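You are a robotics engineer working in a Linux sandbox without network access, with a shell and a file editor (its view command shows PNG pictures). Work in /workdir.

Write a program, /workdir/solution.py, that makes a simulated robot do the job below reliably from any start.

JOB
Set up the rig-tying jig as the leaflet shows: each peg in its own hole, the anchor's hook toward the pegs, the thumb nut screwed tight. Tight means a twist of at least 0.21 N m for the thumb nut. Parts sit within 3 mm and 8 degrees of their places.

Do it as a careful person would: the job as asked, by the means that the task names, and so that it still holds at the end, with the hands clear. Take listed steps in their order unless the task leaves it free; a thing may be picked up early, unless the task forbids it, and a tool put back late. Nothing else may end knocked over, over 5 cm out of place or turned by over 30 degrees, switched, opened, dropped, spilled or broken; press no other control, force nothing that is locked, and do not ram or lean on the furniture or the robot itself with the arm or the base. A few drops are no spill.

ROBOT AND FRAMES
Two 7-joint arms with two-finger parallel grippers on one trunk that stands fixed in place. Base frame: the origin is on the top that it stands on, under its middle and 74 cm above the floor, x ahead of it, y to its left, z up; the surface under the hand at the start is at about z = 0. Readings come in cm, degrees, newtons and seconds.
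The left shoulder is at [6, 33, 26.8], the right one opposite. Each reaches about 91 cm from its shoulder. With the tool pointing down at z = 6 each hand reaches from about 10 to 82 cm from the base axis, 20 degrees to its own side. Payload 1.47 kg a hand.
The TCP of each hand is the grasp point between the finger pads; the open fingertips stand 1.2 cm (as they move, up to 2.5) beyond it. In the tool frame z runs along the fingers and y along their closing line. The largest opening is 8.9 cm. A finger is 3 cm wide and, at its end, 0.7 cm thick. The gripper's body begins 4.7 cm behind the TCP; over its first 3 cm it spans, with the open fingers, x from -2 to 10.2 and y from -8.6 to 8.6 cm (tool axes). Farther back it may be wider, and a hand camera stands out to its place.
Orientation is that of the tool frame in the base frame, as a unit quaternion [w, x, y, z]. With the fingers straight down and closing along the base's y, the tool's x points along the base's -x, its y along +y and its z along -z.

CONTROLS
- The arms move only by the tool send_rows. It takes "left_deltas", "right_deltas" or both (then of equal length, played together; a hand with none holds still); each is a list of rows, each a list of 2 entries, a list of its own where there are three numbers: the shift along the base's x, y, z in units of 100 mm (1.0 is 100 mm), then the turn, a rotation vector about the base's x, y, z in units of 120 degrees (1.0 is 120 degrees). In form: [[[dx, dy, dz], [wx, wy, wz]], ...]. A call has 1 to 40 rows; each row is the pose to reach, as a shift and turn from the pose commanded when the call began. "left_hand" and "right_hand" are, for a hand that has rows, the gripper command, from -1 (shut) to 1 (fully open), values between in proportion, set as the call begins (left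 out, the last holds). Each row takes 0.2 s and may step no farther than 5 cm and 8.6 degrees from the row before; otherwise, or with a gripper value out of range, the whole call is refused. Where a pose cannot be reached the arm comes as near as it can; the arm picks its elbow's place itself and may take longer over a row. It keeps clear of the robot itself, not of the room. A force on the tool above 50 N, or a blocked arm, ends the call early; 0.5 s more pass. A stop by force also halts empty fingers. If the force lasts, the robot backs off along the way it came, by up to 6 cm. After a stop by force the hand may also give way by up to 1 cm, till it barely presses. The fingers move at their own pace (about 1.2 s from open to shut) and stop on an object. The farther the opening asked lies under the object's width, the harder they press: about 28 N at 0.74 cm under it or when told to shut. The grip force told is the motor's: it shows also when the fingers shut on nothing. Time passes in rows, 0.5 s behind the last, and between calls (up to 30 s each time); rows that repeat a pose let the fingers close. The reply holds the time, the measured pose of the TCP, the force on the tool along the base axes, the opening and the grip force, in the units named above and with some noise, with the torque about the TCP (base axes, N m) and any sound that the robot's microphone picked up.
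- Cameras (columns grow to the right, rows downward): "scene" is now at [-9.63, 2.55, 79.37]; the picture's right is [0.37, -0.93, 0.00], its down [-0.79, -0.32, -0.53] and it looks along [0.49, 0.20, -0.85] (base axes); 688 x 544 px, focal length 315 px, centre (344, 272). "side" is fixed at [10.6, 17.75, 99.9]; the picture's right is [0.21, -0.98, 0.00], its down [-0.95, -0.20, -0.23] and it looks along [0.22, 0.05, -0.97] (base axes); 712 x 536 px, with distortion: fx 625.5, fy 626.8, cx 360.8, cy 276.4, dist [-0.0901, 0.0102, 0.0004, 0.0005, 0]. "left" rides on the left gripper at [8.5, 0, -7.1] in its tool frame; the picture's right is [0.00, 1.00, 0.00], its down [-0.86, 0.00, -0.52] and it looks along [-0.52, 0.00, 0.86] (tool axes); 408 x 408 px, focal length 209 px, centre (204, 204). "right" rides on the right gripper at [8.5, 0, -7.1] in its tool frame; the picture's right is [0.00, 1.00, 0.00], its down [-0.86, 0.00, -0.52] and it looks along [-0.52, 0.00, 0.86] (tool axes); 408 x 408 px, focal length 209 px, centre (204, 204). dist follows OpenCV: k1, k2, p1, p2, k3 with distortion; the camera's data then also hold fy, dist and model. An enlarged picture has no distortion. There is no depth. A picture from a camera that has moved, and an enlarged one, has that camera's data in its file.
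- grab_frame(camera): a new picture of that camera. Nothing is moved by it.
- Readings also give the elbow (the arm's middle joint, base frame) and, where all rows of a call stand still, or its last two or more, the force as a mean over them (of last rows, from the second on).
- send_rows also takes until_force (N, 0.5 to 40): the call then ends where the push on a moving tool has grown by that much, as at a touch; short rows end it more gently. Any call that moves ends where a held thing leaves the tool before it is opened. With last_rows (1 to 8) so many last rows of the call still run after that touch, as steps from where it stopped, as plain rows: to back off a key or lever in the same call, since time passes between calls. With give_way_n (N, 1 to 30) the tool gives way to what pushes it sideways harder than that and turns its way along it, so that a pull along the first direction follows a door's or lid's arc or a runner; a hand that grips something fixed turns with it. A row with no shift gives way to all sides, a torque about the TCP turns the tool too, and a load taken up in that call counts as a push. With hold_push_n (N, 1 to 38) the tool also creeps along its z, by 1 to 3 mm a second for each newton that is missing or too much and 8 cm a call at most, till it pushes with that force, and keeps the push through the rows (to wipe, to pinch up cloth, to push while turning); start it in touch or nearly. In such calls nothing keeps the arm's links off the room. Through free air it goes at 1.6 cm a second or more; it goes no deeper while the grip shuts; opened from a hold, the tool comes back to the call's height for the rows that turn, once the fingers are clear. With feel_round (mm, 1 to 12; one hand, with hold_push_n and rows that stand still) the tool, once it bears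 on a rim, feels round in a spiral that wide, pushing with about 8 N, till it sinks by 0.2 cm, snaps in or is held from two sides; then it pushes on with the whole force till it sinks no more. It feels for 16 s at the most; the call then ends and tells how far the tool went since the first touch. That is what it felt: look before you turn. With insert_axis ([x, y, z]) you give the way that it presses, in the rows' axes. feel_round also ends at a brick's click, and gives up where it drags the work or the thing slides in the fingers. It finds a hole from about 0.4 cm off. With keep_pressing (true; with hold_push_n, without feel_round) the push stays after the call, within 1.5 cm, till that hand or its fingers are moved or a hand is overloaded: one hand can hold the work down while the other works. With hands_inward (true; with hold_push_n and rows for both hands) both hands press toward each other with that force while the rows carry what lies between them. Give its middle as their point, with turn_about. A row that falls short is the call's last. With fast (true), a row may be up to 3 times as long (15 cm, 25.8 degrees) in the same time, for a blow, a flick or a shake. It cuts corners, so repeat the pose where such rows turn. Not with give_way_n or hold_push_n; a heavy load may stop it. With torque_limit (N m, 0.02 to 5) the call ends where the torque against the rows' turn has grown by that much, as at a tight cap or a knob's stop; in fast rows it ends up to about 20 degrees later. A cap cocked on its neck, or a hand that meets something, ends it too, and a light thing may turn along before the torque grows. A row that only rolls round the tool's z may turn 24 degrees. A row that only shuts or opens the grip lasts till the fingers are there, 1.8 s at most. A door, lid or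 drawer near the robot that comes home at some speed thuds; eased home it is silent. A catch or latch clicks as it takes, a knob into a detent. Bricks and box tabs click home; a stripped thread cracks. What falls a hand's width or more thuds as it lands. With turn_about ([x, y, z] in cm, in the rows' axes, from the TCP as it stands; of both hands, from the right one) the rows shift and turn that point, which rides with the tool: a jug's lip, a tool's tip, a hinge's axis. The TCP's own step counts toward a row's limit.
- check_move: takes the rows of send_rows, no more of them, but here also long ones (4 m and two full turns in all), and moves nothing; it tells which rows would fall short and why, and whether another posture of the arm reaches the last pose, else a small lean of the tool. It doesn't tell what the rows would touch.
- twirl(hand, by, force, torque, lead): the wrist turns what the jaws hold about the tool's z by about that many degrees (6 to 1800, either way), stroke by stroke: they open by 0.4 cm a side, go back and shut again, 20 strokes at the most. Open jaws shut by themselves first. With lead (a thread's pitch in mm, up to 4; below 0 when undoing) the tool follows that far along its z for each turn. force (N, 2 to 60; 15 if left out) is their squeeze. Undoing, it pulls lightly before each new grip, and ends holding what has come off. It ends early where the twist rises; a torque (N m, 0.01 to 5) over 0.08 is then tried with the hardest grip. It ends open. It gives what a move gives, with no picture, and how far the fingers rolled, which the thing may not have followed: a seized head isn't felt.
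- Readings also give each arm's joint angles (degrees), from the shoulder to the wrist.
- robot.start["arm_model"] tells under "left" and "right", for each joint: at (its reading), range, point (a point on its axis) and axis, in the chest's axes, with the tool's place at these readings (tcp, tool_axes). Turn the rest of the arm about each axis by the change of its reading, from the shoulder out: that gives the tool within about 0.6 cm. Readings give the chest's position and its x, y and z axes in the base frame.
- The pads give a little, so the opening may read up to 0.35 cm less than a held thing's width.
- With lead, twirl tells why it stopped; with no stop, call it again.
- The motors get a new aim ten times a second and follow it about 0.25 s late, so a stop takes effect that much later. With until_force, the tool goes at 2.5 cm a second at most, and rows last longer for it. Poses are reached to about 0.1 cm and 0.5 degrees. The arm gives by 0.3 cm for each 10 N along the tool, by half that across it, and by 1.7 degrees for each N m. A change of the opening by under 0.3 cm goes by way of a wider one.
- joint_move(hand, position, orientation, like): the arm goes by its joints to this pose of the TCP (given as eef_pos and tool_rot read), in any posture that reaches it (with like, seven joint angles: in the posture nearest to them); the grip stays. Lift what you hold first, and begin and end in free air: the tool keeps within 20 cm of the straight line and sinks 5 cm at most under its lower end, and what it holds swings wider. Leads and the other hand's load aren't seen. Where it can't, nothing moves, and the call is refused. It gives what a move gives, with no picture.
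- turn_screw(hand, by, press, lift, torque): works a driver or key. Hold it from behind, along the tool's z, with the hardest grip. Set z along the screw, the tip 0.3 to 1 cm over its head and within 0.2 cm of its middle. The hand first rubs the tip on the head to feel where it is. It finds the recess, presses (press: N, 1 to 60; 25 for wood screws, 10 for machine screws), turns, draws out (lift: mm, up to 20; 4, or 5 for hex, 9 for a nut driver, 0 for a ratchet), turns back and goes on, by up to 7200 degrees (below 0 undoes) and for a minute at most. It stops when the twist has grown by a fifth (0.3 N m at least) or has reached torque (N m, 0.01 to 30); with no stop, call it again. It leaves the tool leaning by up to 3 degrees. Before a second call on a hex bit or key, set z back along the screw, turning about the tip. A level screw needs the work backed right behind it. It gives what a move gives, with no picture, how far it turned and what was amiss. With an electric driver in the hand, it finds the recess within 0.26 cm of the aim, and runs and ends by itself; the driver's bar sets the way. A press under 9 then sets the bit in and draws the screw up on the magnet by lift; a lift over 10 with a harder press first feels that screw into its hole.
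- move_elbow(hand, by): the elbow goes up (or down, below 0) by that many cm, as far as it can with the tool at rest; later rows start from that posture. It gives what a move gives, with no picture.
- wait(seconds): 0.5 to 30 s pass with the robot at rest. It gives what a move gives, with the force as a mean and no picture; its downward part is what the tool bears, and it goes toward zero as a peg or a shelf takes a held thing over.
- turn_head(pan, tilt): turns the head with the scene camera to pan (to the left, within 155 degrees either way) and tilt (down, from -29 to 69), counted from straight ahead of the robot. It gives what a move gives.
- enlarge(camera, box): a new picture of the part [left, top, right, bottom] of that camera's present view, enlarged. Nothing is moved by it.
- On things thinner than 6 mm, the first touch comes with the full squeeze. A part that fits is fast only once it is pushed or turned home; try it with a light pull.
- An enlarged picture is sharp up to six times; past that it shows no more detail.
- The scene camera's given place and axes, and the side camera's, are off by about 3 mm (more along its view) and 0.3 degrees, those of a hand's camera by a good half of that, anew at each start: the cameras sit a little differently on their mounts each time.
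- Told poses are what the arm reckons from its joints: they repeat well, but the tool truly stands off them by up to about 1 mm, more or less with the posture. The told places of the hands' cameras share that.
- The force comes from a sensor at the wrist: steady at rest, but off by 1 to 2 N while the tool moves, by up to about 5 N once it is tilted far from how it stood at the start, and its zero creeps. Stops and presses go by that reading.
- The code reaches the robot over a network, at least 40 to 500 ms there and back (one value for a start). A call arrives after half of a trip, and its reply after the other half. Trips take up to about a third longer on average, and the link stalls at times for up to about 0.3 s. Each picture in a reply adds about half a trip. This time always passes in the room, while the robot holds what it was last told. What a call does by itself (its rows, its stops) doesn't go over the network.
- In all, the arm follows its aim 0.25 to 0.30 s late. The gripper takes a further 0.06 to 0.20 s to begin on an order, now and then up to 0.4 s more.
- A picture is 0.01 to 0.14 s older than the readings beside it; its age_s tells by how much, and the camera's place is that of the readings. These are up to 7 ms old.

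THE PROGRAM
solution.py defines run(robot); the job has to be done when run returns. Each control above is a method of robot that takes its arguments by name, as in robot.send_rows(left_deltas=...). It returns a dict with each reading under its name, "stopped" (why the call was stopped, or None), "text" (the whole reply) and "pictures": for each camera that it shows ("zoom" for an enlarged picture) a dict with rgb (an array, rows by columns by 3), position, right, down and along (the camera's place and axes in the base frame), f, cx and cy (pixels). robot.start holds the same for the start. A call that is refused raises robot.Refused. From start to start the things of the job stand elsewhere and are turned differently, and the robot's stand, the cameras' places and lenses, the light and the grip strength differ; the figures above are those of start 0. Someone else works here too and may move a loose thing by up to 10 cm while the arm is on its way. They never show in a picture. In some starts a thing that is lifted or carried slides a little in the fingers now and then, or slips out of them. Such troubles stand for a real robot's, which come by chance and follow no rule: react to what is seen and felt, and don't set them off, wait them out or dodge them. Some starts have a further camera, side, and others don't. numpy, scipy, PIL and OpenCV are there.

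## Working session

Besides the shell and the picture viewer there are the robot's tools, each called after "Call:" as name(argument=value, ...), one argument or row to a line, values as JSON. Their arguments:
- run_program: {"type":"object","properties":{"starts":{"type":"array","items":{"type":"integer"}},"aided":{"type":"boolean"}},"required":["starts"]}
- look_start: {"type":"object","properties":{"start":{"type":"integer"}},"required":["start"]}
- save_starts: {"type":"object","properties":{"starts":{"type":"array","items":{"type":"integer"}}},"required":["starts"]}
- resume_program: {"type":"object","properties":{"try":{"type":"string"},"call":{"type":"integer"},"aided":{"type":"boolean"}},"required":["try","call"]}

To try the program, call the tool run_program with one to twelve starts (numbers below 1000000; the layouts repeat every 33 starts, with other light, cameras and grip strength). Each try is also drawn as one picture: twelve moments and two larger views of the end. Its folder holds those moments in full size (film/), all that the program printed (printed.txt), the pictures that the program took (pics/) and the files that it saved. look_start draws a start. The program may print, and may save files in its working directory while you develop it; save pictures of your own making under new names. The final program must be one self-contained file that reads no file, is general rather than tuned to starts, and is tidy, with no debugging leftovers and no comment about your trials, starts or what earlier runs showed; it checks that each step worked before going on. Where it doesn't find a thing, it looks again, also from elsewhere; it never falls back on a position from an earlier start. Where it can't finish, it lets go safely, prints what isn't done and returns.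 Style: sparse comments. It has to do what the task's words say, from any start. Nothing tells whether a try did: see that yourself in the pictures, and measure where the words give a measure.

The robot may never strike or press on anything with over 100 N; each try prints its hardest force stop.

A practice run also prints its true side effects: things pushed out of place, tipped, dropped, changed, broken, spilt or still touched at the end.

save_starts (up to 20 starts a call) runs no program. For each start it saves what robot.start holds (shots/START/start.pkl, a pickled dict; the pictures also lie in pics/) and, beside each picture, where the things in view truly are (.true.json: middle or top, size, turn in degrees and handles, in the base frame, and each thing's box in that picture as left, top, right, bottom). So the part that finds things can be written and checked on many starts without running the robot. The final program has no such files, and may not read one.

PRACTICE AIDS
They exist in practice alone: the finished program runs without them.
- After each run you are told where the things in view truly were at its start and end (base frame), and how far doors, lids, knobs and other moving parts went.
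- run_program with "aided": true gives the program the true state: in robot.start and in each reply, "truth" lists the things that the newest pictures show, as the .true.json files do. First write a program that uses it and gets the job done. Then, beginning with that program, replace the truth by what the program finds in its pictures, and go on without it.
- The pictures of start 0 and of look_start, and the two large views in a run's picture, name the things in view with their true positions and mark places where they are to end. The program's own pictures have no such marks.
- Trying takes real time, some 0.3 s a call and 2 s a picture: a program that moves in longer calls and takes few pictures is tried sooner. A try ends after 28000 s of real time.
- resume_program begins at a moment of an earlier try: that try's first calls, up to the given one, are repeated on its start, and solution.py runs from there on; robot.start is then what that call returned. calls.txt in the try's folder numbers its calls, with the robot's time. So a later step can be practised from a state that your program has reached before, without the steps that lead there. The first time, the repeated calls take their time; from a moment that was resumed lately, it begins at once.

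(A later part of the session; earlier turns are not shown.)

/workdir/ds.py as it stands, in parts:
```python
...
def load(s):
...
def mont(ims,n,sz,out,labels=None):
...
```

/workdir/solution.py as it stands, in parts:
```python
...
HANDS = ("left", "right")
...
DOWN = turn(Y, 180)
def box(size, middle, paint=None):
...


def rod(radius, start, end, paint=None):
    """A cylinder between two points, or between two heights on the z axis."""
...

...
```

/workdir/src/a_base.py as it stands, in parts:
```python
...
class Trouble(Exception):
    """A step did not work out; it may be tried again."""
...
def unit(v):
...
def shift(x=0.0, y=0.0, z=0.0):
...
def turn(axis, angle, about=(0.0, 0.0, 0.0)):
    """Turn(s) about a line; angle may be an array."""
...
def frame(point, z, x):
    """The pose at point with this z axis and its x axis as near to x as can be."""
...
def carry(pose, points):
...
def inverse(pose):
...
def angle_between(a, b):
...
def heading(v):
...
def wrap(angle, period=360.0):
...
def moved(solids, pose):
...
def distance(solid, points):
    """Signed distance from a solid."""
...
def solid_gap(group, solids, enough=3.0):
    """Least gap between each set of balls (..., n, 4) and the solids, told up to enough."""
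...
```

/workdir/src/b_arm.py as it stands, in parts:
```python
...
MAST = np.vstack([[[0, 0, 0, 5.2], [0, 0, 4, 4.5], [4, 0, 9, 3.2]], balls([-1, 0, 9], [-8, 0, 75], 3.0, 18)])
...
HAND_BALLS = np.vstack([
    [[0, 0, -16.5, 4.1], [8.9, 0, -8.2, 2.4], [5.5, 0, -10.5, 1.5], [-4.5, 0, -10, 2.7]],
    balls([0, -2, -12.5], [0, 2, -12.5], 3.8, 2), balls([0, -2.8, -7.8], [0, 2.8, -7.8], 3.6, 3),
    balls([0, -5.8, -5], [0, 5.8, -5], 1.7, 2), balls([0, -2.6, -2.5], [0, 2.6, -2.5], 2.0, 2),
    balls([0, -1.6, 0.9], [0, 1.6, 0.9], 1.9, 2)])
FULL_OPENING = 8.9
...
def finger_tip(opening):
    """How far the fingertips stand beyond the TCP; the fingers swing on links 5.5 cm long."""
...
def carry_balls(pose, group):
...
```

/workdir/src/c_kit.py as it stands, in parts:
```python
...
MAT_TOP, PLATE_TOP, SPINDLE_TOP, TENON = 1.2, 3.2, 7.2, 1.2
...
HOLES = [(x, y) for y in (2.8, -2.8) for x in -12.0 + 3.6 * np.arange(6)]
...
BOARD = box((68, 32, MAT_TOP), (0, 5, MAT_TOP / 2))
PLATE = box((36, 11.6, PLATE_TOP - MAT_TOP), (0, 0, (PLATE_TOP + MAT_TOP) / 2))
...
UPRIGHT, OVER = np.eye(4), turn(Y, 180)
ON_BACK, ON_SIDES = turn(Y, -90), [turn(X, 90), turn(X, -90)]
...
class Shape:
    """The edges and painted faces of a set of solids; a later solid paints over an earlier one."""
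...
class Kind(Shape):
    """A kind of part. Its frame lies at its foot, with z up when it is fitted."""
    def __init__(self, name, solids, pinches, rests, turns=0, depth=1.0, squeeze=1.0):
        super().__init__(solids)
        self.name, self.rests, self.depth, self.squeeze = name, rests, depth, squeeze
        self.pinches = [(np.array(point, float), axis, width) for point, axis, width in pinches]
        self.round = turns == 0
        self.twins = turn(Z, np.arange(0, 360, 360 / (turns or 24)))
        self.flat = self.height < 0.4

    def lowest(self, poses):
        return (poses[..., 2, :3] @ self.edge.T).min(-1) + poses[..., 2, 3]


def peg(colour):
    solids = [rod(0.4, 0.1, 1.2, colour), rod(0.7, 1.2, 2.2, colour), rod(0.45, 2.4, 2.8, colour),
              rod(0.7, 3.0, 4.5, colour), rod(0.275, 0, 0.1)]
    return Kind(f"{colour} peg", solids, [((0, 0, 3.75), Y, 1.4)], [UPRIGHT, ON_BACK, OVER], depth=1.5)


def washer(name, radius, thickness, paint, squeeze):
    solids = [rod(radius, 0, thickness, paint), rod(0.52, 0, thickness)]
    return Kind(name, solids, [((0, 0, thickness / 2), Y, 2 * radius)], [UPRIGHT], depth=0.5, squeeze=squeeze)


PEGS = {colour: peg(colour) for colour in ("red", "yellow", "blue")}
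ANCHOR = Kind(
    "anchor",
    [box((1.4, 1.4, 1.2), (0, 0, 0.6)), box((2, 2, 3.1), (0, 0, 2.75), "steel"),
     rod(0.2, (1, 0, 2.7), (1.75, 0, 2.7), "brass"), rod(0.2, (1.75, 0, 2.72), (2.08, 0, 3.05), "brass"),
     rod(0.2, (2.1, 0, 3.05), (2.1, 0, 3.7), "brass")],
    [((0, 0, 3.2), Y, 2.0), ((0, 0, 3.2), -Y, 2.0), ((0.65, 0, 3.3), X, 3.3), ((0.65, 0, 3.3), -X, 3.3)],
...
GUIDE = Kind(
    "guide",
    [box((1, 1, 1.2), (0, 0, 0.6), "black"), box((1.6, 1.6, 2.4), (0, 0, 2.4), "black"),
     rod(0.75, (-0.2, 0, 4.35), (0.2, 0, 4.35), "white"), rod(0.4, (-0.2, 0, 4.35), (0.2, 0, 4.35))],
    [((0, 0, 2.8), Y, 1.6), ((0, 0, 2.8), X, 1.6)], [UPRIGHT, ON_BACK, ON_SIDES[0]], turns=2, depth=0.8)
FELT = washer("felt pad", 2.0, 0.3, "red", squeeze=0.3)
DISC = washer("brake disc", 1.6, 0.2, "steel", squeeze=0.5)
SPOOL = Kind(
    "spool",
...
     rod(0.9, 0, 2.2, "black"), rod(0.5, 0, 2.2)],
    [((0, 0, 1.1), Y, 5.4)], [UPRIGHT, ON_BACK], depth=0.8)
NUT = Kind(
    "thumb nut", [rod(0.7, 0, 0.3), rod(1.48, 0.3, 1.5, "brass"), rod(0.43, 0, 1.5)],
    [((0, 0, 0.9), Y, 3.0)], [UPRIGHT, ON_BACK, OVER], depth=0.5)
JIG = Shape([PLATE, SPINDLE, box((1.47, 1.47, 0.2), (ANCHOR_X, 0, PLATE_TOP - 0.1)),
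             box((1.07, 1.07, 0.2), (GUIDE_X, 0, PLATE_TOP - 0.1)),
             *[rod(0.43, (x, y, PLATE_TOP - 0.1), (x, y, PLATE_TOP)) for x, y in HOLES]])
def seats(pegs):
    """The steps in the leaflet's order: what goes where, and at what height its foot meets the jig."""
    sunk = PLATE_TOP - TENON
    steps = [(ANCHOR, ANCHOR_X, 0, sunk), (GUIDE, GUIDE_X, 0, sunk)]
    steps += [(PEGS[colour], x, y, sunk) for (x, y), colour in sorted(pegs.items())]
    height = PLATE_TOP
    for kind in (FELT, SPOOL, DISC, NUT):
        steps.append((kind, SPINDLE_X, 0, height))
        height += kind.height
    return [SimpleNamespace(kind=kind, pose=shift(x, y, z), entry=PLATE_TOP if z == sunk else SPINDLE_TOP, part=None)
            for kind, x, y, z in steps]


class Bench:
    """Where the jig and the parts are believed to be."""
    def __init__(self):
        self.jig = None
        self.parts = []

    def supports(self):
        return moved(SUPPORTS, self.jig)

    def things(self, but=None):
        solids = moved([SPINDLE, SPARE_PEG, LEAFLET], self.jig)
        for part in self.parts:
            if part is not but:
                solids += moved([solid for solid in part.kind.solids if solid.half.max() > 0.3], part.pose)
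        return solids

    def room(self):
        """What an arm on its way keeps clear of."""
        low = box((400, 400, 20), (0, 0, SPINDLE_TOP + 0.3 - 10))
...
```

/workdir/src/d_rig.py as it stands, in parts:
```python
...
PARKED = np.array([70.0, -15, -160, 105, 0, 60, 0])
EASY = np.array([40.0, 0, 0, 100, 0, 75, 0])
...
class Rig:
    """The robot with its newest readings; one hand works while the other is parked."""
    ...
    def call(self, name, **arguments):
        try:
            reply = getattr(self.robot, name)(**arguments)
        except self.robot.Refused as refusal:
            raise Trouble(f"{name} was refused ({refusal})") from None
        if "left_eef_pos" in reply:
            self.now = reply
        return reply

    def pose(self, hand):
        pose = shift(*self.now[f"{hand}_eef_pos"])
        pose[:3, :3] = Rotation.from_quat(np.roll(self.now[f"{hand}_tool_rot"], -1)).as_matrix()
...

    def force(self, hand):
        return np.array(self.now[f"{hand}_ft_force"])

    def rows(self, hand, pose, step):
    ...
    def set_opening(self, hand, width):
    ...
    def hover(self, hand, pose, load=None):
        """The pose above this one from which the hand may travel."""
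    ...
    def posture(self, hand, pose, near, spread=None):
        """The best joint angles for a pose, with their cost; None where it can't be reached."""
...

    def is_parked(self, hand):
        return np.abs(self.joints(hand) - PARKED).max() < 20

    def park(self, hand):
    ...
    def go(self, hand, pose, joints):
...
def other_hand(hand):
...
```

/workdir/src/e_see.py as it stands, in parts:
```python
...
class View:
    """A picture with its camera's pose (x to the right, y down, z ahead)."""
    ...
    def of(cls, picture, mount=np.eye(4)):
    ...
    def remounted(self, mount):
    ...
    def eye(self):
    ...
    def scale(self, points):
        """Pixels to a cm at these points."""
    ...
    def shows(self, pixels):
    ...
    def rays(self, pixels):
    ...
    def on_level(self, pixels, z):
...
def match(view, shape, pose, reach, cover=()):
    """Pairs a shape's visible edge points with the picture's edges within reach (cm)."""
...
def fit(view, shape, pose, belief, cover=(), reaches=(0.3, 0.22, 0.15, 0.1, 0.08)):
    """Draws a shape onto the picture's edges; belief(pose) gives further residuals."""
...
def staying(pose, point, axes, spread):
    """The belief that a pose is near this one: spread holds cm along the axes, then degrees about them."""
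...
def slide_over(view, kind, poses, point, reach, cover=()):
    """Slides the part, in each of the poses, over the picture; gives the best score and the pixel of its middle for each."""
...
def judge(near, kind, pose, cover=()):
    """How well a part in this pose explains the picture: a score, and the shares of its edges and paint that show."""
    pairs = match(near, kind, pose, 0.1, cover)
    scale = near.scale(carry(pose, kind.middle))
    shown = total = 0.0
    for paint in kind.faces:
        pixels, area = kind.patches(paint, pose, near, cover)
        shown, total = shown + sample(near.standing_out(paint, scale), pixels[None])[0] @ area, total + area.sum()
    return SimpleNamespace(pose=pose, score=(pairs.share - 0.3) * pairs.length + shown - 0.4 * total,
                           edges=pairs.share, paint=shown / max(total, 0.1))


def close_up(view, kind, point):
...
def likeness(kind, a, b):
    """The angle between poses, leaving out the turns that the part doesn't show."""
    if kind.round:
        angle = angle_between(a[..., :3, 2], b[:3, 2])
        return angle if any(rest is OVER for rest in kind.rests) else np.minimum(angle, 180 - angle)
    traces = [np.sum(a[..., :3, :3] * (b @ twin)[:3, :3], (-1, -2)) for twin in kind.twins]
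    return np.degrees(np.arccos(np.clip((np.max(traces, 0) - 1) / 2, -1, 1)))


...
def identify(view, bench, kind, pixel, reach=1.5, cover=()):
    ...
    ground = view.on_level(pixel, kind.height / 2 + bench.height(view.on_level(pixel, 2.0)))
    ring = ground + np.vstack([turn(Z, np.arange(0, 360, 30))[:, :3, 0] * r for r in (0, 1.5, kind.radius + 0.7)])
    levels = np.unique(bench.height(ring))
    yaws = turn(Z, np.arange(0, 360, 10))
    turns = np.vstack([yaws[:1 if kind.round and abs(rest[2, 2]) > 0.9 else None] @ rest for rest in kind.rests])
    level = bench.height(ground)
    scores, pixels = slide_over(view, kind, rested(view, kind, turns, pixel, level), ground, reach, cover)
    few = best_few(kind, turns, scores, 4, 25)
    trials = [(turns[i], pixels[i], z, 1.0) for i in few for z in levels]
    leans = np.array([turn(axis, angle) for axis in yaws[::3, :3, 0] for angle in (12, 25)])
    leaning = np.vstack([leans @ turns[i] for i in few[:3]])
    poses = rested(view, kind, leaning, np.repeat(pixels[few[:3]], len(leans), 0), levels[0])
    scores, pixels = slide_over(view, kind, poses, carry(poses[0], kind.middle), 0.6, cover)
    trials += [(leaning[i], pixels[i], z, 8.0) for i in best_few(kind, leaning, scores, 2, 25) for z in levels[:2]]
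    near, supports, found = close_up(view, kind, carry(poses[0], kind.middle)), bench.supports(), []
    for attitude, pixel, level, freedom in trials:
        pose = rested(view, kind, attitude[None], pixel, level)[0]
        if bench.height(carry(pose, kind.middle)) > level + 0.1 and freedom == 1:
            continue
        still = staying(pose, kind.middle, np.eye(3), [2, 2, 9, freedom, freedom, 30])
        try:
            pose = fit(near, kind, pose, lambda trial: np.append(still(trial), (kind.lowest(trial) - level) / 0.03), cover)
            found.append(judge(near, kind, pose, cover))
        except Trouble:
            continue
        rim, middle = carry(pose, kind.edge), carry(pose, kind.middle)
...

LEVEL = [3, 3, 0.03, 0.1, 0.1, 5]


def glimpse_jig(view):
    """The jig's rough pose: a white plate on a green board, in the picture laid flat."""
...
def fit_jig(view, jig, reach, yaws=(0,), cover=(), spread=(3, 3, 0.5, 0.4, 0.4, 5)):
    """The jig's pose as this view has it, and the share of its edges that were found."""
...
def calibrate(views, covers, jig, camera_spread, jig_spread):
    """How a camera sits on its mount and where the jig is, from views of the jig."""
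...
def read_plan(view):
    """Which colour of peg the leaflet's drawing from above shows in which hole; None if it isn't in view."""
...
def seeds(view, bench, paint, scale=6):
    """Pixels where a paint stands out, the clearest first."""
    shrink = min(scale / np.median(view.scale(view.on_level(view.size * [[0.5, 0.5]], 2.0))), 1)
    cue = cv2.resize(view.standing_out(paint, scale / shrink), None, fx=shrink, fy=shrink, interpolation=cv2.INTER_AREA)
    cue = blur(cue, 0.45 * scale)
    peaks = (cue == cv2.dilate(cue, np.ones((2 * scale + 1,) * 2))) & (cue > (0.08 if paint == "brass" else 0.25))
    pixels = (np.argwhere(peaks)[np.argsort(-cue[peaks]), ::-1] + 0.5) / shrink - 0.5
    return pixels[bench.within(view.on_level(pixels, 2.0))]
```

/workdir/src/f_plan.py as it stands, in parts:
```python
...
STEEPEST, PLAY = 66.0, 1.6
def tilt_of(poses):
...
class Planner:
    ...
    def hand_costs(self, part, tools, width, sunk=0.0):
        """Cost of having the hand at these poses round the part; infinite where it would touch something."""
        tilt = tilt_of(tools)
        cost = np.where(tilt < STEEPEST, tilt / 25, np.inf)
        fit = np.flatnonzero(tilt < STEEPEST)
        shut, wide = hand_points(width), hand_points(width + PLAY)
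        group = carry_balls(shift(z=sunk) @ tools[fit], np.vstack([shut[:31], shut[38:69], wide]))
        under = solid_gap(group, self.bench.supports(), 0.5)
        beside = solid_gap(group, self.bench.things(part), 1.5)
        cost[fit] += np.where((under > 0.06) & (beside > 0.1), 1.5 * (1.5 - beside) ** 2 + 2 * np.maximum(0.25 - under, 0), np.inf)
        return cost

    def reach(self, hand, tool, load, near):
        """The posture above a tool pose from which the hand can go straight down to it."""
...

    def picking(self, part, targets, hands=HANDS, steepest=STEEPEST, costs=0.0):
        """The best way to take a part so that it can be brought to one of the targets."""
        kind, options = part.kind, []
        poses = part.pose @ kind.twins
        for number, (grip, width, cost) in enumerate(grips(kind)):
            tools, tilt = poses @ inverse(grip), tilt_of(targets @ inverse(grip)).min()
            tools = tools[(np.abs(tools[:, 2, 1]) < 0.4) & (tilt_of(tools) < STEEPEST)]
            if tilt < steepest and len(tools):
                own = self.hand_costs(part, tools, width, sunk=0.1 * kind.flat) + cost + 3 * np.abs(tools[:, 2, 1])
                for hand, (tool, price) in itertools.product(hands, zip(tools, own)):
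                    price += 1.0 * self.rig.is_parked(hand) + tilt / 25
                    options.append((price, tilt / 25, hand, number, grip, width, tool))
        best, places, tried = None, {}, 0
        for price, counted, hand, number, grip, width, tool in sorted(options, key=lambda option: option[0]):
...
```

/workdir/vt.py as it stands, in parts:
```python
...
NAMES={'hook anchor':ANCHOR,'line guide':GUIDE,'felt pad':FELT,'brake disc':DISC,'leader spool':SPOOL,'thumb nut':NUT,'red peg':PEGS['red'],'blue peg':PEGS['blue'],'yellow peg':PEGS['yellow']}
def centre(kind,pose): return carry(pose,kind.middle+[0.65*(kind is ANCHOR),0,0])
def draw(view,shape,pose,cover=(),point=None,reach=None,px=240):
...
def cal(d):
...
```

```bash
cd /workdir; python - <<'EOF'
s=open('src/c_kit.py').read()
a=s.index('def peg(colour)'); b=s.index('JIG = Shape(')
s=s[:a]+'''def peg(colour):
    solids = [rod(0.4, 0.15, 1.23, colour), rod(0.7, 1.23, 2.2, colour), rod(0.46, 2.38, 2.73, colour),
              rod(0.7, 2.94, 4.46, colour), rod(0.28, 0, 0.15)]
    return Kind(f"{colour} peg", solids, [((0, 0, 3.7), Y, 1.4)], [UPRIGHT, ON_BACK, OVER], depth=1.5)


def washer(name, radius, thickness, paint):
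    solids = [rod(radius, 0, thickness, paint), rod(0.53, 0, thickness)]
    return Kind(name, solids, [((0, 0, thickness / 2), Y, 2 * radius)], [UPRIGHT], depth=0.5, squeeze=0.45)


PEGS = {colour: peg(colour) for colour in ("red", "yellow", "blue")}
ANCHOR = Kind(
    "anchor",
    [box((1.35, 1.35, 1.24), (0, 0, 0.62)), box((1.96, 1.96, 3.04), (0, 0, 2.76), "steel"),
     rod(0.2, (1, 0, 2.55), (1.78, 0, 2.55), "brass"), rod(0.2, (1.78, 0, 2.57), (2.08, 0, 2.92), "brass"),
     rod(0.2, (2.1, 0, 2.92), (2.1, 0, 3.64), "brass")],
    [((0, 0, 3.2), Y, 2.0), ((0, 0, 3.2), -Y, 2.0), ((0.65, 0, 3.25), X, 3.3), ((0.65, 0, 3.25), -X, 3.3)],
    [UPRIGHT, ON_BACK, *ON_SIDES, OVER], turns=1, depth=1.2)
GUIDE = Kind(
    "guide",
    [box((0.97, 0.97, 1.22), (0, 0, 0.61), "black"), box((1.56, 1.56, 2.38), (0, 0, 2.41), "black"),
     rod(0.74, (-0.2, 0, 4.33), (0.2, 0, 4.33), "white"), rod(0.41, (-0.2, 0, 4.33), (0.2, 0, 4.33))],
    [((0, 0, 2.8), Y, 1.6), ((0, 0, 2.8), X, 1.6)], [UPRIGHT, ON_BACK, ON_SIDES[0]], turns=2, depth=0.8)
FELT = washer("felt pad", 2.0, 0.3, "red")
DISC = washer("brake disc", 1.6, 0.2, "steel")
SPOOL = Kind(
    "spool",
    [rod(2.7, 0, 0.2, "black"), rod(2.55, 0.2, 2.0), rod(2.7, 2.0, 2.2, "black"), rod(2.2, 0, 2.2, "green"),
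     rod(0.9, 0, 2.2, "black"), rod(0.55, 0, 2.2)],
    [((0, 0, 1.1), Y, 5.4)], [UPRIGHT, ON_BACK], depth=1.2)
NUT = Kind(
    "thumb nut", [rod(0.7, 0, 0.5), rod(1.48, 0.5, 1.5, "brass"), rod(0.43, 0, 1.5)],
    [((0, 0, 1.0), Y, 3.0)], [UPRIGHT, ON_BACK, OVER], depth=0.8)
'''+s[b:]
s=s.replace('''        self.flat = self.height < 0.4
''','''        self.flat = self.height < 0.4
        self.reversible = self.round and not any(rest is OVER for rest in rests)
''')
s=s.replace('''        return (poses[..., 2, :3] @ self.edge.T).min(-1) + poses[..., 2, 3]
''','''        return (poses[..., 2, :3] @ self.edge.T).min(-1) + poses[..., 2, 3]

    def nearest(self, pose, other):
        """Of the poses that look like this one, the nearest to another."""
        if self.reversible and pose[:3, 2] @ other[:3, 2] < 0:
            pose = pose @ turn(Y, 180, self.middle)
        if self.round:
            return frame(pose[:3, 3], pose[:3, 2], np.cross(other[:3, 1], pose[:3, 2]) + 1e-6)
        return max(pose @ self.twins, key=lambda twin: np.sum(twin[:3, :3] * other[:3, :3]))
''')
s=s.replace("entry=PLATE_TOP if z == sunk else SPINDLE_TOP, part=None)","entry=PLATE_TOP if z == sunk else SPINDLE_TOP, filled=False)")
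s=s.replace('''        self.jig = None
        self.parts = []
''','''        self.jig = None
        self.seats = []
        self.loose = []

    def missing(self, kind):
        """How many parts of a kind are neither fitted nor found."""
        return (sum(seat.kind is kind and not seat.filled for seat in self.seats)
                - sum(part.kind is kind for part in self.loose))

    def fitted(self):
        return [SimpleNamespace(kind=seat.kind, pose=self.jig @ seat.pose) for seat in self.seats if seat.filled]

    def forget(self, part):
        self.loose = [other for other in self.loose if other is not part]
''')
s=s.replace("        for part in self.parts:\n","        for part in self.loose + self.fitted():\n")
open('src/c_kit.py','w').write(s)

s=open('src/e_see.py').read()
s=s.replace("return angle if any(rest is OVER for rest in kind.rests) else np.minimum(angle, 180 - angle)","return np.minimum(angle, 180 - angle) if kind.reversible else angle")
s=s.replace("trials = [(turns[i], pixels[i], z, 1.0)","trials = [(turns[i], pixels[i], z, 0.4)").replace("and freedom == 1:","and freedom < 1:")
s=s.replace("return SimpleNamespace(pose=pose, score=","return SimpleNamespace(kind=kind, pose=pose, score=")
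s=s.replace('''    peaks = (cue == cv2.dilate(cue, np.ones((2 * scale + 1,) * 2))) & (cue > (0.08 if paint == "brass" else 0.25))
''','''    peaks = (cue == cv2.dilate(cue, np.ones((2 * scale + 1,) * 2))) & (cue > {"brass": 0.07, "black": 0.45}.get(paint, 0.3))
''')
s=s.replace('''LEVEL = [3, 3, 0.03, 0.1, 0.1, 5]


''','''def plausible(sighting):
    return sighting.edges > 0.5 and sighting.paint > 0.35 and sighting.score > 3


def in_hand(view, kind, tool, grip, cover):
    """How a part sits in the fingers, given how it sat before."""
    pinch = np.array([0, 0, min(carry(grip, kind.pinches[0][0])[2], 2.2)])
    angles = np.arange(-48.0, 49, 6)
    grips = np.array([shift(0, 0, z) @ turn(Y, angle, pinch) @ grip for angle in angles for z in (0, 1.2)])
    scores, pixels = slide_over(view, kind, tool @ grips, carry(tool @ grip, kind.middle), 1.2, cover)
    scores -= np.repeat(np.abs(angles), 2) / 60 + np.tile([0, 0.5], len(angles))
    near, found = close_up(view, kind, carry(tool @ grip, kind.middle)), []
    starts = [(tool @ grip, 0.08)]
    for i in np.argsort(-scores)[:3]:
        middle, ray = carry(tool @ grips[i], kind.middle), unit(view.rays(pixels[i]))
        starts.append((shift(*(view.eye + ray * (ray @ (middle - view.eye)) - middle)) @ tool @ grips[i], 0.5))
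    for pose, slip in starts:
        anchor = carry(inverse(grip), pinch)
        before = staying(tool @ grip, anchor, tool[:3, :3], [slip, 0.08, slip, 0.8, 3 + 40 * slip, 0.8])
        pose = fit(near, kind, pose, before, cover)
        found.append(judge(near, kind, pose, cover))
        found[-1].score -= slip * 0.15 * abs(found[-1].score) + 0.05 * np.sum(before(pose) ** 2)
    return max(found, key=lambda sighting: sighting.score)


''')
open('src/e_see.py','w').write(s)

s=open('src/d_rig.py').read()
s=s.replace('''            self.now = reply
        return reply
''','''            self.now = reply
        if "left the tool" in (reply.get("stopped") or ""):
            raise Trouble("a part slipped out of the fingers")
        return reply
''')
s=s.replace('''    def force(self, hand):
        return np.array(self.now[f"{hand}_ft_force"])
''','''    def squeezing(self, hand):
        return self.now[f"{hand}_finger_force"] > 2.5
''')
s=s.replace('''    def is_parked(self, hand):''','''    def body(self):
        return np.vstack([MAST] + [group for hand, arm in self.arms.items() for group in arm.body(self.joints(hand))])

    def is_parked(self, hand):''')
open('src/d_rig.py','w').write(s)

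s=open('src/f_plan.py').read()
s+='''
    def free_spots(self, part):
        """Open places on the mat that both hands reach."""
        grid = np.array(list(itertools.product(np.arange(-30.0, 31, 1.5), np.arange(-7.0, 18, 1.5), [MAT_TOP + 0.9])))
        spots = carry(self.bench.jig, grid)
        solids = self.bench.supports()[2:] + self.bench.things(part)
        room = np.min([distance(solid, spots) for solid in solids], 0)
        far = np.max([np.linalg.norm(spots - arm.shoulder, axis=1) for arm in self.rig.arms.values()], 0)
        merit = np.minimum(room, 7) - 0.3 * np.maximum(far - 66, 0) - 0.01 * far
        chosen = []
        while len(chosen) < 3 and (room > part.kind.radius + 0.5).any():
            chosen.append(spots[np.where(room > part.kind.radius + 0.5, merit, -np.inf).argmax()])
            room[np.linalg.norm(spots - chosen[-1], axis=1) < 8] = 0
        return chosen

    def stopovers(self, part):
        """Poses in which a part may be set down to be taken anew, and their costs."""
        kind, targets, costs = part.kind, [], []
        yaws = turn(Z, np.arange(0, 360, 15))
        standing = part.pose[2, 2] > 0.8
        for rest in [rest for rest in kind.rests if rest is not OVER]:
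            turns = yaws @ rest
            if rest is UPRIGHT:
                cost = np.full(len(turns), 0.0 if standing or kind not in PEGS.values() else 4.0)
            else:
                turns = np.vstack([turns, turns @ turn(Z, 180)]) if kind.round or kind is GUIDE else turns
                cost = 2 * np.maximum(turns[:, :3, 2] @ self.bench.jig[:3, 1], 0) + (0 if kind in PEGS.values() else 8 + 2 * (rest is not ON_BACK))
            for spot in self.free_spots(part):
                poses = turns.copy()
                poses[:, :3, 3] = spot - poses[:, :3, :3] @ kind.middle
                poses[:, 2, 3] += MAT_TOP - kind.lowest(poses)
                targets.append(poses)
                costs.append(cost)
        if not targets:
            raise Trouble("there is no free place on the mat")
        return np.vstack(targets), np.concatenate(costs)
'''
s=s.replace('''        poses = part.pose @ kind.twins
        for number, (grip, width, cost) in enumerate(grips(kind)):
            tools, tilt = poses @ inverse(grip), tilt_of(targets @ inverse(grip)).min()
            tools = tools[(np.abs(tools[:, 2, 1]) < 0.4) & (tilt_of(tools) < STEEPEST)]
            if tilt < steepest and len(tools):
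                own = self.hand_costs(part, tools, width, sunk=0.1 * kind.flat) + cost + 3 * np.abs(tools[:, 2, 1])
                for hand, (tool, price) in itertools.product(hands, zip(tools, own)):
                    price += 1.0 * self.rig.is_parked(hand) + tilt / 25
                    options.append((price, tilt / 25, hand, number, grip, width, tool))
''','''        poses = part.pose @ kind.twins
        for number, (grip, width, cost) in enumerate(grips(kind)):
            tools, tilts = poses @ inverse(grip), tilt_of(targets @ inverse(grip))
            tools = tools[(np.abs(tools[:, 2, 1]) < 0.5) & (tilt_of(tools) < STEEPEST)]
            if tilts.min() < steepest and len(tools):
                least = (tilts / 25 + costs)[tilts < steepest].min()
                own = self.hand_costs(part, tools, width, sunk=0.15 * kind.flat) + cost + 4 * np.abs(tools[:, 2, 1])
                for hand, (tool, price) in itertools.product(hands, zip(tools, own)):
                    options.append((price + least + 1.0 * self.rig.is_parked(hand), least, hand, number, grip, width, tool))
''')
s=s.replace("def picking(self, part, targets, hands=HANDS, steepest=STEEPEST, costs=0.0):","def picking(self, part, targets, costs=0.0, steepest=STEEPEST):").replace("itertools.product(hands, zip(tools, own))","itertools.product(HANDS, zip(tools, own))")
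s=s.replace("        cost = np.where(tilt < STEEPEST, tilt / 25, np.inf)\n        fit = np.flatnonzero(tilt < STEEPEST)\n","        usable = (tilt < STEEPEST) & (np.abs(tools[:, 2, 1]) < 0.5)\n        cost = np.where(usable, tilt / 25, np.inf)\n").replace("tools[fit]","tools[usable]").replace("cost[fit]","cost[usable]")
s=s.replace("        group = carry_balls(shift","        if not usable.any():\n            return cost\n        group = carry_balls(shift")
open('src/f_plan.py','w').write(s)
EOF
cat > src/g_eyes.py <<'EOF'


# ---------------------------------------------------------------- looking

def blocked(points, eye, group, margin):
    """Which points have one of the balls between them and the eye."""
    way = (eye - points)[:, None]
    offset = group[:, :3] - points[:, None]
    share = np.clip(np.sum(offset * way, -1) / np.sum(way * way, -1), 0, 1)
    miss = np.linalg.norm(offset - share[..., None] * way, axis=-1) - group[:, 3]
    return ((miss < margin) & (np.linalg.norm(group[:, :3] - eye, axis=1) > 14)).any(1)


def where(part):
    return carry(part.pose, part.kind.middle)


class Eyes:
    """Takes pictures and keeps the bench up to date with them."""

    def __init__(self, rig, bench):
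        self.rig, self.bench = rig, bench
        self.full = {camera: View.of(rig.now["pictures"][camera]) for camera in ("scene", *HANDS)}
        self.lens = {hand: inverse(rig.pose(hand)) @ self.full[hand].pose for hand in HANDS}
        self.mounts = {camera: np.eye(4) for camera in self.full}
        self.phantoms = []

    def camera(self, hand, tool):
        view = copy.copy(self.full[hand])
        view.pose = tool @ self.lens[hand]
        return view

    def zoom(self, camera, corner, size):
        corner = np.clip(corner, 0, self.full[camera].size - size)
        reply = self.rig.call("enlarge", camera=camera, box=[int(edge) for edge in (*corner, *(corner + size))])
        return View.of(reply["pictures"]["zoom"], self.mounts[camera])

    def look(self, hand, point, reach):
        """An enlarged picture from the hand of what lies within reach of a point."""
        view = self.camera(hand, self.rig.pose(hand))
        half = int(np.clip(1.1 * reach * view.scale(point), view.size.min() / 12, view.size.min() / 2))
        return self.zoom(hand, view.pixels(point).astype(int) - half, 2 * half)

    def mosaic(self, points, times=5):
        """Enlarged pictures from the head of the region round these points, joined into one."""
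        full = self.full["scene"]
        pixels = full.pixels(points)
        low, high = np.maximum(pixels.min(0), 0).astype(int), np.minimum(pixels.max(0), full.size).astype(int)
        size, tile = tuple((high - low) * times), full.size // times
        whole = View(np.zeros((*size[::-1], 3), np.uint8), full.pose @ self.mounts["scene"], full.focal * times,
                     (full.centre + 0.5 - low) * times - 0.5, np.zeros(size[::-1], np.uint8))
        hull = cv2.convexHull(pixels.astype(np.float32))
        for corner in itertools.product(*map(range, low, high, tile - 2)):
            if cv2.intersectConvexConvex(hull, np.float32(corner + tile * [[0, 0], [1, 0], [1, 1], [0, 1]]))[0] > 60:
                piece = self.zoom("scene", np.array(corner) - 1, tile)
                warp = whole.lens @ inverse(piece.lens)
                there = cv2.warpPerspective(piece.valid, warp, size, flags=cv2.INTER_NEAREST) > 0
                whole.rgb[there] = cv2.warpPerspective(piece.rgb, warp, size, borderMode=cv2.BORDER_REPLICATE)[there]
                whole.valid[there] = 1
        return whole

    def region(self, xs, ys, zs):
        return carry(self.bench.jig, list(itertools.product(xs, ys, zs)))

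    def fingers(self, hand):
        opening = self.rig.opening(hand)
        solids = [box((3.3, 1.5, 6), (0, side * (opening / 2 + 0.78), finger_tip(opening) - 2.97)) for side in (1, -1)]
        return moved(solids + [box((5.8, 12, 4), (0, 0, -6.6))], self.rig.pose(hand))

    def find_jig(self):
        for pan, tilt in ((0, 60), (35, 55), (-35, 55), (0, 45)):
            self.rig.call("turn_head", pan=pan, tilt=tilt)
            self.rig.call("wait", seconds=0.5)
            self.full["scene"] = View.of(self.rig.call("grab_frame", camera="scene")["pictures"]["scene"])
            try:
                self.bench.jig = glimpse_jig(self.full["scene"])
                view = self.mosaic(self.region((-21, 21), (-9, 9), (2, 5)), 3)
                seen = [fit_jig(view, self.bench.jig @ turn(Z, yaw), 2.5, np.arange(-4, 4.1, 0.5)) for yaw in (0, 180)]
            except Trouble:
                continue
            pose, share = max(seen, key=lambda fitted: fitted[1])
            if share > 0.55:
                self.bench.jig = frame(pose[:3, 3] * [1, 1, 0], Z, pose[:3, 0])
                return view
        raise Trouble("the jig was not found")

    def calibrate_hand(self, hand):
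        """Looks at the jig from three sides, turning only the wrist."""
        rig, ways = self.rig, []
        for x, yaw in itertools.product((-6, 0, 6), range(0, 360, 15)):
            tool = self.bench.jig @ shift(x, 0, 14) @ turn(Z, yaw) @ DOWN
            way = rig.posture(hand, tool, EASY * [1, 1, 1, 1, 1, 1, 0] - [0, 0, 0, 0, 0, 0, 120])
            if way and way.joints[6] < -100:
                ways.append((way.cost + abs(x) / 30, tool, way.joints))
        if not ways:
            raise Trouble(f"the {hand} hand does not reach over the jig")
        _, tool, joints = min(ways, key=lambda way: way[0])
        sense = np.sign(rig.arms[hand].axis[6] @ rig.arms[hand].tool[:3, 2])
        views, covers = [], []
        for roll in (0, 120, 240):
            rig.go(hand, tool @ turn(Z, sense * roll), joints + [0, 0, 0, 0, 0, 0, roll])
            rig.set_opening(hand, FULL_OPENING)
            views.append(self.look(hand, tool[:3, 3] - 11 * Z, 9))
            covers.append(self.fingers(hand))
        self.mounts[hand], jig = calibrate(views, covers, self.bench.jig, [0.2] * 6, [1, 1, 0.02, 0.1, 0.1, 2])
        self.bench.jig = frame(jig[:3, 3] * [1, 1, 0], Z, jig[:3, 0])

    def calibrate_head(self, view):
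        self.mounts["scene"], _ = calibrate([view], [()], self.bench.jig, [0.35] * 6, [0.02] * 3 + [0.05] * 3)

    def viewpoint(self, point, cells, distance_to=28.0):
        """The hand and pose from which most of the cells round a point are seen."""
        rig, options = self.rig, []
        for hand, yaw, lean in itertools.product(HANDS, range(0, 360, 30), (20, 0, -15)):
            tool = turn(Z, yaw) @ DOWN @ turn(Y, lean)
            lens = tool @ self.lens[hand]
            tool[:3, 3] = point - distance_to * unit(lens[:3, :3] @ [0, -0.28, 1]) - lens[:3, 3]
            tool = rig.hover(hand, tool)
            way = rig.posture(hand, tool, EASY if rig.is_parked(hand) else rig.joints(hand))
            if way and solid_gap(carry_balls(tool, HAND_BALLS), self.bench.room()) > 1.5:
                view = self.camera(hand, tool)
                body = np.vstack([MAST, rig.parked[other_hand(hand)], *rig.arms[hand].body(way.joints)[:7]])
                seen = (np.abs(view.pixels(cells) / view.size - [0.5, 0.35]) < 0.24).all(1) & ~blocked(cells, view.eye, body, 1.0)
                merit = np.log(seen.sum() + 0.1) - 0.15 * way.cost - 0.3 * rig.is_parked(hand)
                options.append(SimpleNamespace(merit=merit, hand=hand, tool=tool, joints=way.joints, seen=seen))
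        return max(options, key=lambda option: option.merit, default=None)

    def view_from(self, viewpoint):
        self.rig.go(viewpoint.hand, viewpoint.tool, viewpoint.joints)
        self.rig.set_opening(viewpoint.hand, FULL_OPENING)
        size = self.full[viewpoint.hand].size
        return self.zoom(viewpoint.hand, (size * [0.2, 0.05]).astype(int), (size * 0.6).astype(int))

    def read_leaflet(self):
        plan = read_plan(self.mosaic(self.region((-2, 25), (22, 30), (0, 12))))
        plan = plan or read_plan(self.mosaic(self.region((-35, 35), (20, 42), (0, 28))))
        for point in self.region((14, 0, -14), [26], [5]):
            viewpoint = not plan and self.viewpoint(point, point[None], 26)
            plan = read_plan(self.view_from(viewpoint)) if viewpoint else plan
        if not plan:
            raise Trouble("the leaflet could not be read")
        return plan

    def spot(self, view, cover=()):
        """Adds the loose parts that a view shows to those known, as many of each kind as are needed."""
        bench, body = self.bench, self.rig.body()
        found, cues = list(bench.loose), {}
        wanted = {seat.kind: None for seat in bench.seats if not seat.filled}
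        for kind in wanted:
            for paint in [paint for paint in kind.faces if paint not in ("green", "white")]:
                cues[paint] = seeds(view, bench, paint) if paint not in cues else cues[paint]
                points = view.on_level(cues[paint], 2.0)
                for pixel in cues[paint][~blocked(points, view.eye, body, -0.7)][:14]:
                    sure = [part for part in found if part.edges > 0.7 and part.paint > 0.6 and part.kind is kind]
                    if any(np.linalg.norm(view.pixels(where(part)) - pixel) < part.kind.radius * view.scale(where(part)) for part in sure):
                        continue
                    try:
                        found.append(identify(view, bench, kind, pixel, 2.2, cover))
                    except Trouble:
                        continue
        bench.loose = []
        for part in sorted(filter(plausible, found), key=lambda part: -part.score):
            doubted = sum(kind is part.kind and np.linalg.norm(point - where(part)) < 2 for kind, point in self.phantoms)
            if bench.missing(part.kind) > 0 and doubted < 2 and not any(overlap(part, other) for other in bench.loose + bench.fitted()):
                bench.loose.append(part)

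    def search(self, kinds):
        """Looks over the table from the head, then with a hand wherever needed, till no part of these kinds is missing."""
        rig, bench = self.rig, self.bench
        for hand in HANDS:
            rig.park(hand)
        view = self.mosaic(self.region((-50, 50), (-27, 22), (0, 4)))
        cells = self.region(np.arange(-48, 49, 3), np.arange(-27, 21, 3), [1.5])
        cells = cells[np.linalg.norm(cells[:, None] - rig.body()[:, :3], axis=-1).min(1) > 8]
        unseen = blocked(cells, view.eye, rig.body(), 1.5) | ~view.shows(view.pixels(cells))
        bench.loose = [part for part in bench.loose if blocked(where(part)[None], view.eye, rig.body(), 1.5)[0]]
        self.spot(view)
        likely = np.exp(-np.maximum(distance(moved([BOARD], bench.jig)[0], cells) - 4, 0) / 3)
        for unseen in (unseen & (likely > 0.05), likely > 0.01):
            while unseen.any() and any(bench.missing(kind) > 0 for kind in kinds):
                crowd = np.exp(-np.sum((cells[:, None] - cells) ** 2, -1) / 120) @ (unseen * likely)
                point = cells[(crowd * unseen).argmax()]
                viewpoint = self.viewpoint(point, cells[unseen])
                if viewpoint:
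                    unseen[unseen] = ~viewpoint.seen
                    self.spot(self.view_from(viewpoint), self.fingers(viewpoint.hand))
                unseen &= np.linalg.norm(cells - point, axis=1) > 4

    def refresh(self, hand, part):
        """Looks closely at a loose part; where it has gone, looks round for it."""
        kind, before = part.kind, where(part)
        view, cover = self.look(hand, before, kind.radius + 2), self.fingers(hand)
        seen = identify(view, self.bench, kind, view.pixels(before), 1.5, cover)
        if plausible(seen):
            vars(part).update(vars(seen), pose=kind.nearest(seen.pose, part.pose))
            return
        self.bench.forget(part)
        self.phantoms.append((kind, before))
        self.spot(self.look(hand, before, 13), cover)
        raise Trouble(f"the {kind.name} is not where it was")

    def jig_here(self, view, cover):
        """The jig's pose as the hand's camera has it in this posture."""
        jig = self.bench.jig
        cover = cover + [solid for part in self.bench.fitted() for solid in moved(part.kind.solids, part.pose)]
        point = carry(inverse(jig), view.on_level(view.centre, PLATE_TOP))
        pose = fit(view, JIG, jig, staying(jig, point, np.eye(3), [0.15, 0.15, 0.08, 0.05, 0.05, 0.2]), cover)
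        return pose if match(view, JIG, pose, 0.1, cover).share > 0.5 else jig

    def check_seat(self, view, seat, cover):
        """Sees whether a seat's part sits in it; the sighting tells how high it stands above its place."""
        kind = seat.kind
        pose = self.jig_here(view, cover + moved(kind.solids, self.bench.jig @ seat.pose)) @ seat.pose
        cover = cover + moved([PLATE], pose @ inverse(seat.pose))
        near, found = close_up(view, kind, carry(pose, kind.middle)), []
        for lift in np.arange(0, seat.entry - seat.pose[2, 3] + 0.3, 0.45):
            upright = staying(shift(z=lift) @ pose, 0 * Z, np.eye(3), [0.05, 0.05, 0.5, 1, 1, 3])
            found.append(judge(near, kind, fit(near, kind, shift(z=lift) @ pose, upright, cover), cover))
        seen = max(found, key=lambda sighting: sighting.score)
        seen.lift = seen.pose[2, 3] - pose[2, 3]
        seen.home = plausible(seen) and seen.lift < 0.28 and likeness(kind, seen.pose, pose) < 7
        return seen


def overlap(part, other):
    return min(distance(solid, carry(part.pose, part.kind.edge[::3] * 0.7 + part.kind.middle * 0.3)).min()
               for solid in moved(other.kind.solids, other.pose)) < 0
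EOF
cat > t_spot.py <<'EOF'
from vt import *
import sys,pickle
ims=[];L=[]
pegs={HOLES[0]:'red',HOLES[3]:'yellow',HOLES[5]:'red',HOLES[7]:'blue',HOLES[10]:'blue'}
_id=identify; ALL=[]
def identify(*a):
    r=_id(*a); ALL.append(r); return r
for s in map(int,sys.argv[1:]):
    d=ds.load(s); bench=Bench(); mount,bench.jig=cal(d); bench.seats=seats(pegs)
    class R: start=pickle.load(open(f'shots/{s}/start.pkl','rb'))
    rig=Rig(R,bench); eyes=Eyes(rig,bench)
    for h in HANDS: rig.now[h+'_joint angles']=PARKED
    m=mosaic(d); m=m.remounted(calibrate([m],[()],bench.jig,[.35]*6,[.02]*3+[.05]*3)[0])
    ALL.clear(); t0=time.time(); eyes.spot(m); print('start',s,'%.1fs'%(time.time()-t0),len(ALL))
    for t in d['truth']:
        if t['name'] not in NAMES: continue
        k=NAMES[t['name']]; c=[p for p in bench.loose if p.kind is k and np.linalg.norm(centre(k,p.pose)-t['centre'])<2.5]
        if not c: print('   MISSED',t['name'],t['centre'],'blocked',blocked(np.array([t['centre']]),m.eye,rig.body(),1.5)); continue
        r=c[0]; r.ok=1; e=centre(k,r.pose)-t['centre']; tilt=angle_between(r.pose[:3,2],Z); ey=wrap(heading(r.pose[:3,0])-t['yaw'],360/len(k.twins)) if not k.round and t['tilt']<3 else 0
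        if np.abs(e).max()>.45 or abs(tilt-t['tilt'])>8 or abs(ey)>6 or r.edges<.62 or r.paint<.5:
            print('  ',t['name'],e,'tilt %.0f/%d yaw %.1f score %.1f edges %.2f paint %.2f'%(tilt,t['tilt'],ey,r.score,r.edges,r.paint)); ims.append(draw(m,k,r.pose,px=160)); L.append(f"{s} {r.edges:.2f} {r.paint:.2f}")
    for r in ALL:
        if plausible(r) and not any(overlap(r,p) for p in bench.loose if hasattr(p,'ok')):
            print('   FALSE','kept'*any(r is p for p in bench.loose),r.kind.name,where(r),'score %.1f edges %.2f paint %.2f'%(r.score,r.edges,r.paint)); ims.append(draw(m,r.kind,r.pose,px=160)); L.append(f"F{s} {r.edges:.2f} {r.paint:.2f}")
ds.mont(ims,10,160,'v/a.png',L)
EOF
python t_spot.py 2 5 9 13 17 19; python t_near.py bad 2 5 9 13 17 19 >v/near.txt; cat v/near.txt; cp v/a.png v/b.png;  python t_spot.py 2 5 9 13 17 19 >/dev/null
```

```text
2 leader spool [-0.76  0.48 -0.25] tilt 15/20 yaw 0.0 score 14.6 edges 0.57 paint 0.71 0.4s BAD
2 hook anchor [ 0.08  0.65 -0.06] tilt 8/0 yaw -0.1 score 6.7 edges 0.66 paint 0.82 0.3s BAD
2 red peg [-0.57 -0.93  0.  ] tilt 90/90 yaw 0.0 score 3.9 edges 0.48 paint 0.91 0.2s BAD
9 hook anchor [ 0.69 -0.44 -0.06] tilt 180/180 yaw 2.1 score 8.1 edges 0.66 paint 0.63 0.3s BAD
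13 red peg [-0.52 -0.02 -0.05] tilt 9/0 yaw 0.0 score 6.0 edges 0.64 paint 0.69 0.1s BAD
19 hook anchor [-0.44  0.17  0.04] tilt 104/106 yaw -7.1 score 6.4 edges 0.45 paint 0.73 0.3s BADTraceback (most recent call last):
  File "/workdir/t_spot.py", line 9, in <module>
    d=ds.load(s); bench=Bench(); mount,bench.jig=cal(d); bench.seats=seats(pegs)
                                                 ~~~^^^
  File "/workdir/vt.py", line 26, in cal
    return calibrate([View.of(o['pic']) for o in C],[fingers(o['tool'],8.9) for o in C],d['jig'],[.2]*3+[.2]*3,LEVEL)
                                                                                                               ^^^^^
NameError: name 'LEVEL' is not defined
Traceback (most recent call last):
  File "/workdir/t_spot.py", line 9, in <module>
    d=ds.load(s); bench=Bench(); mount,bench.jig=cal(d); bench.seats=seats(pegs)
                                                 ~~~^^^
  File "/workdir/vt.py", line 26, in cal
    return calibrate([View.of(o['pic']) for o in C],[fingers(o['tool'],8.9) for o in C],d['jig'],[.2]*3+[.2]*3,LEVEL)
                                                                                                               ^^^^^
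NameError: name 'LEVEL' is not defined
```

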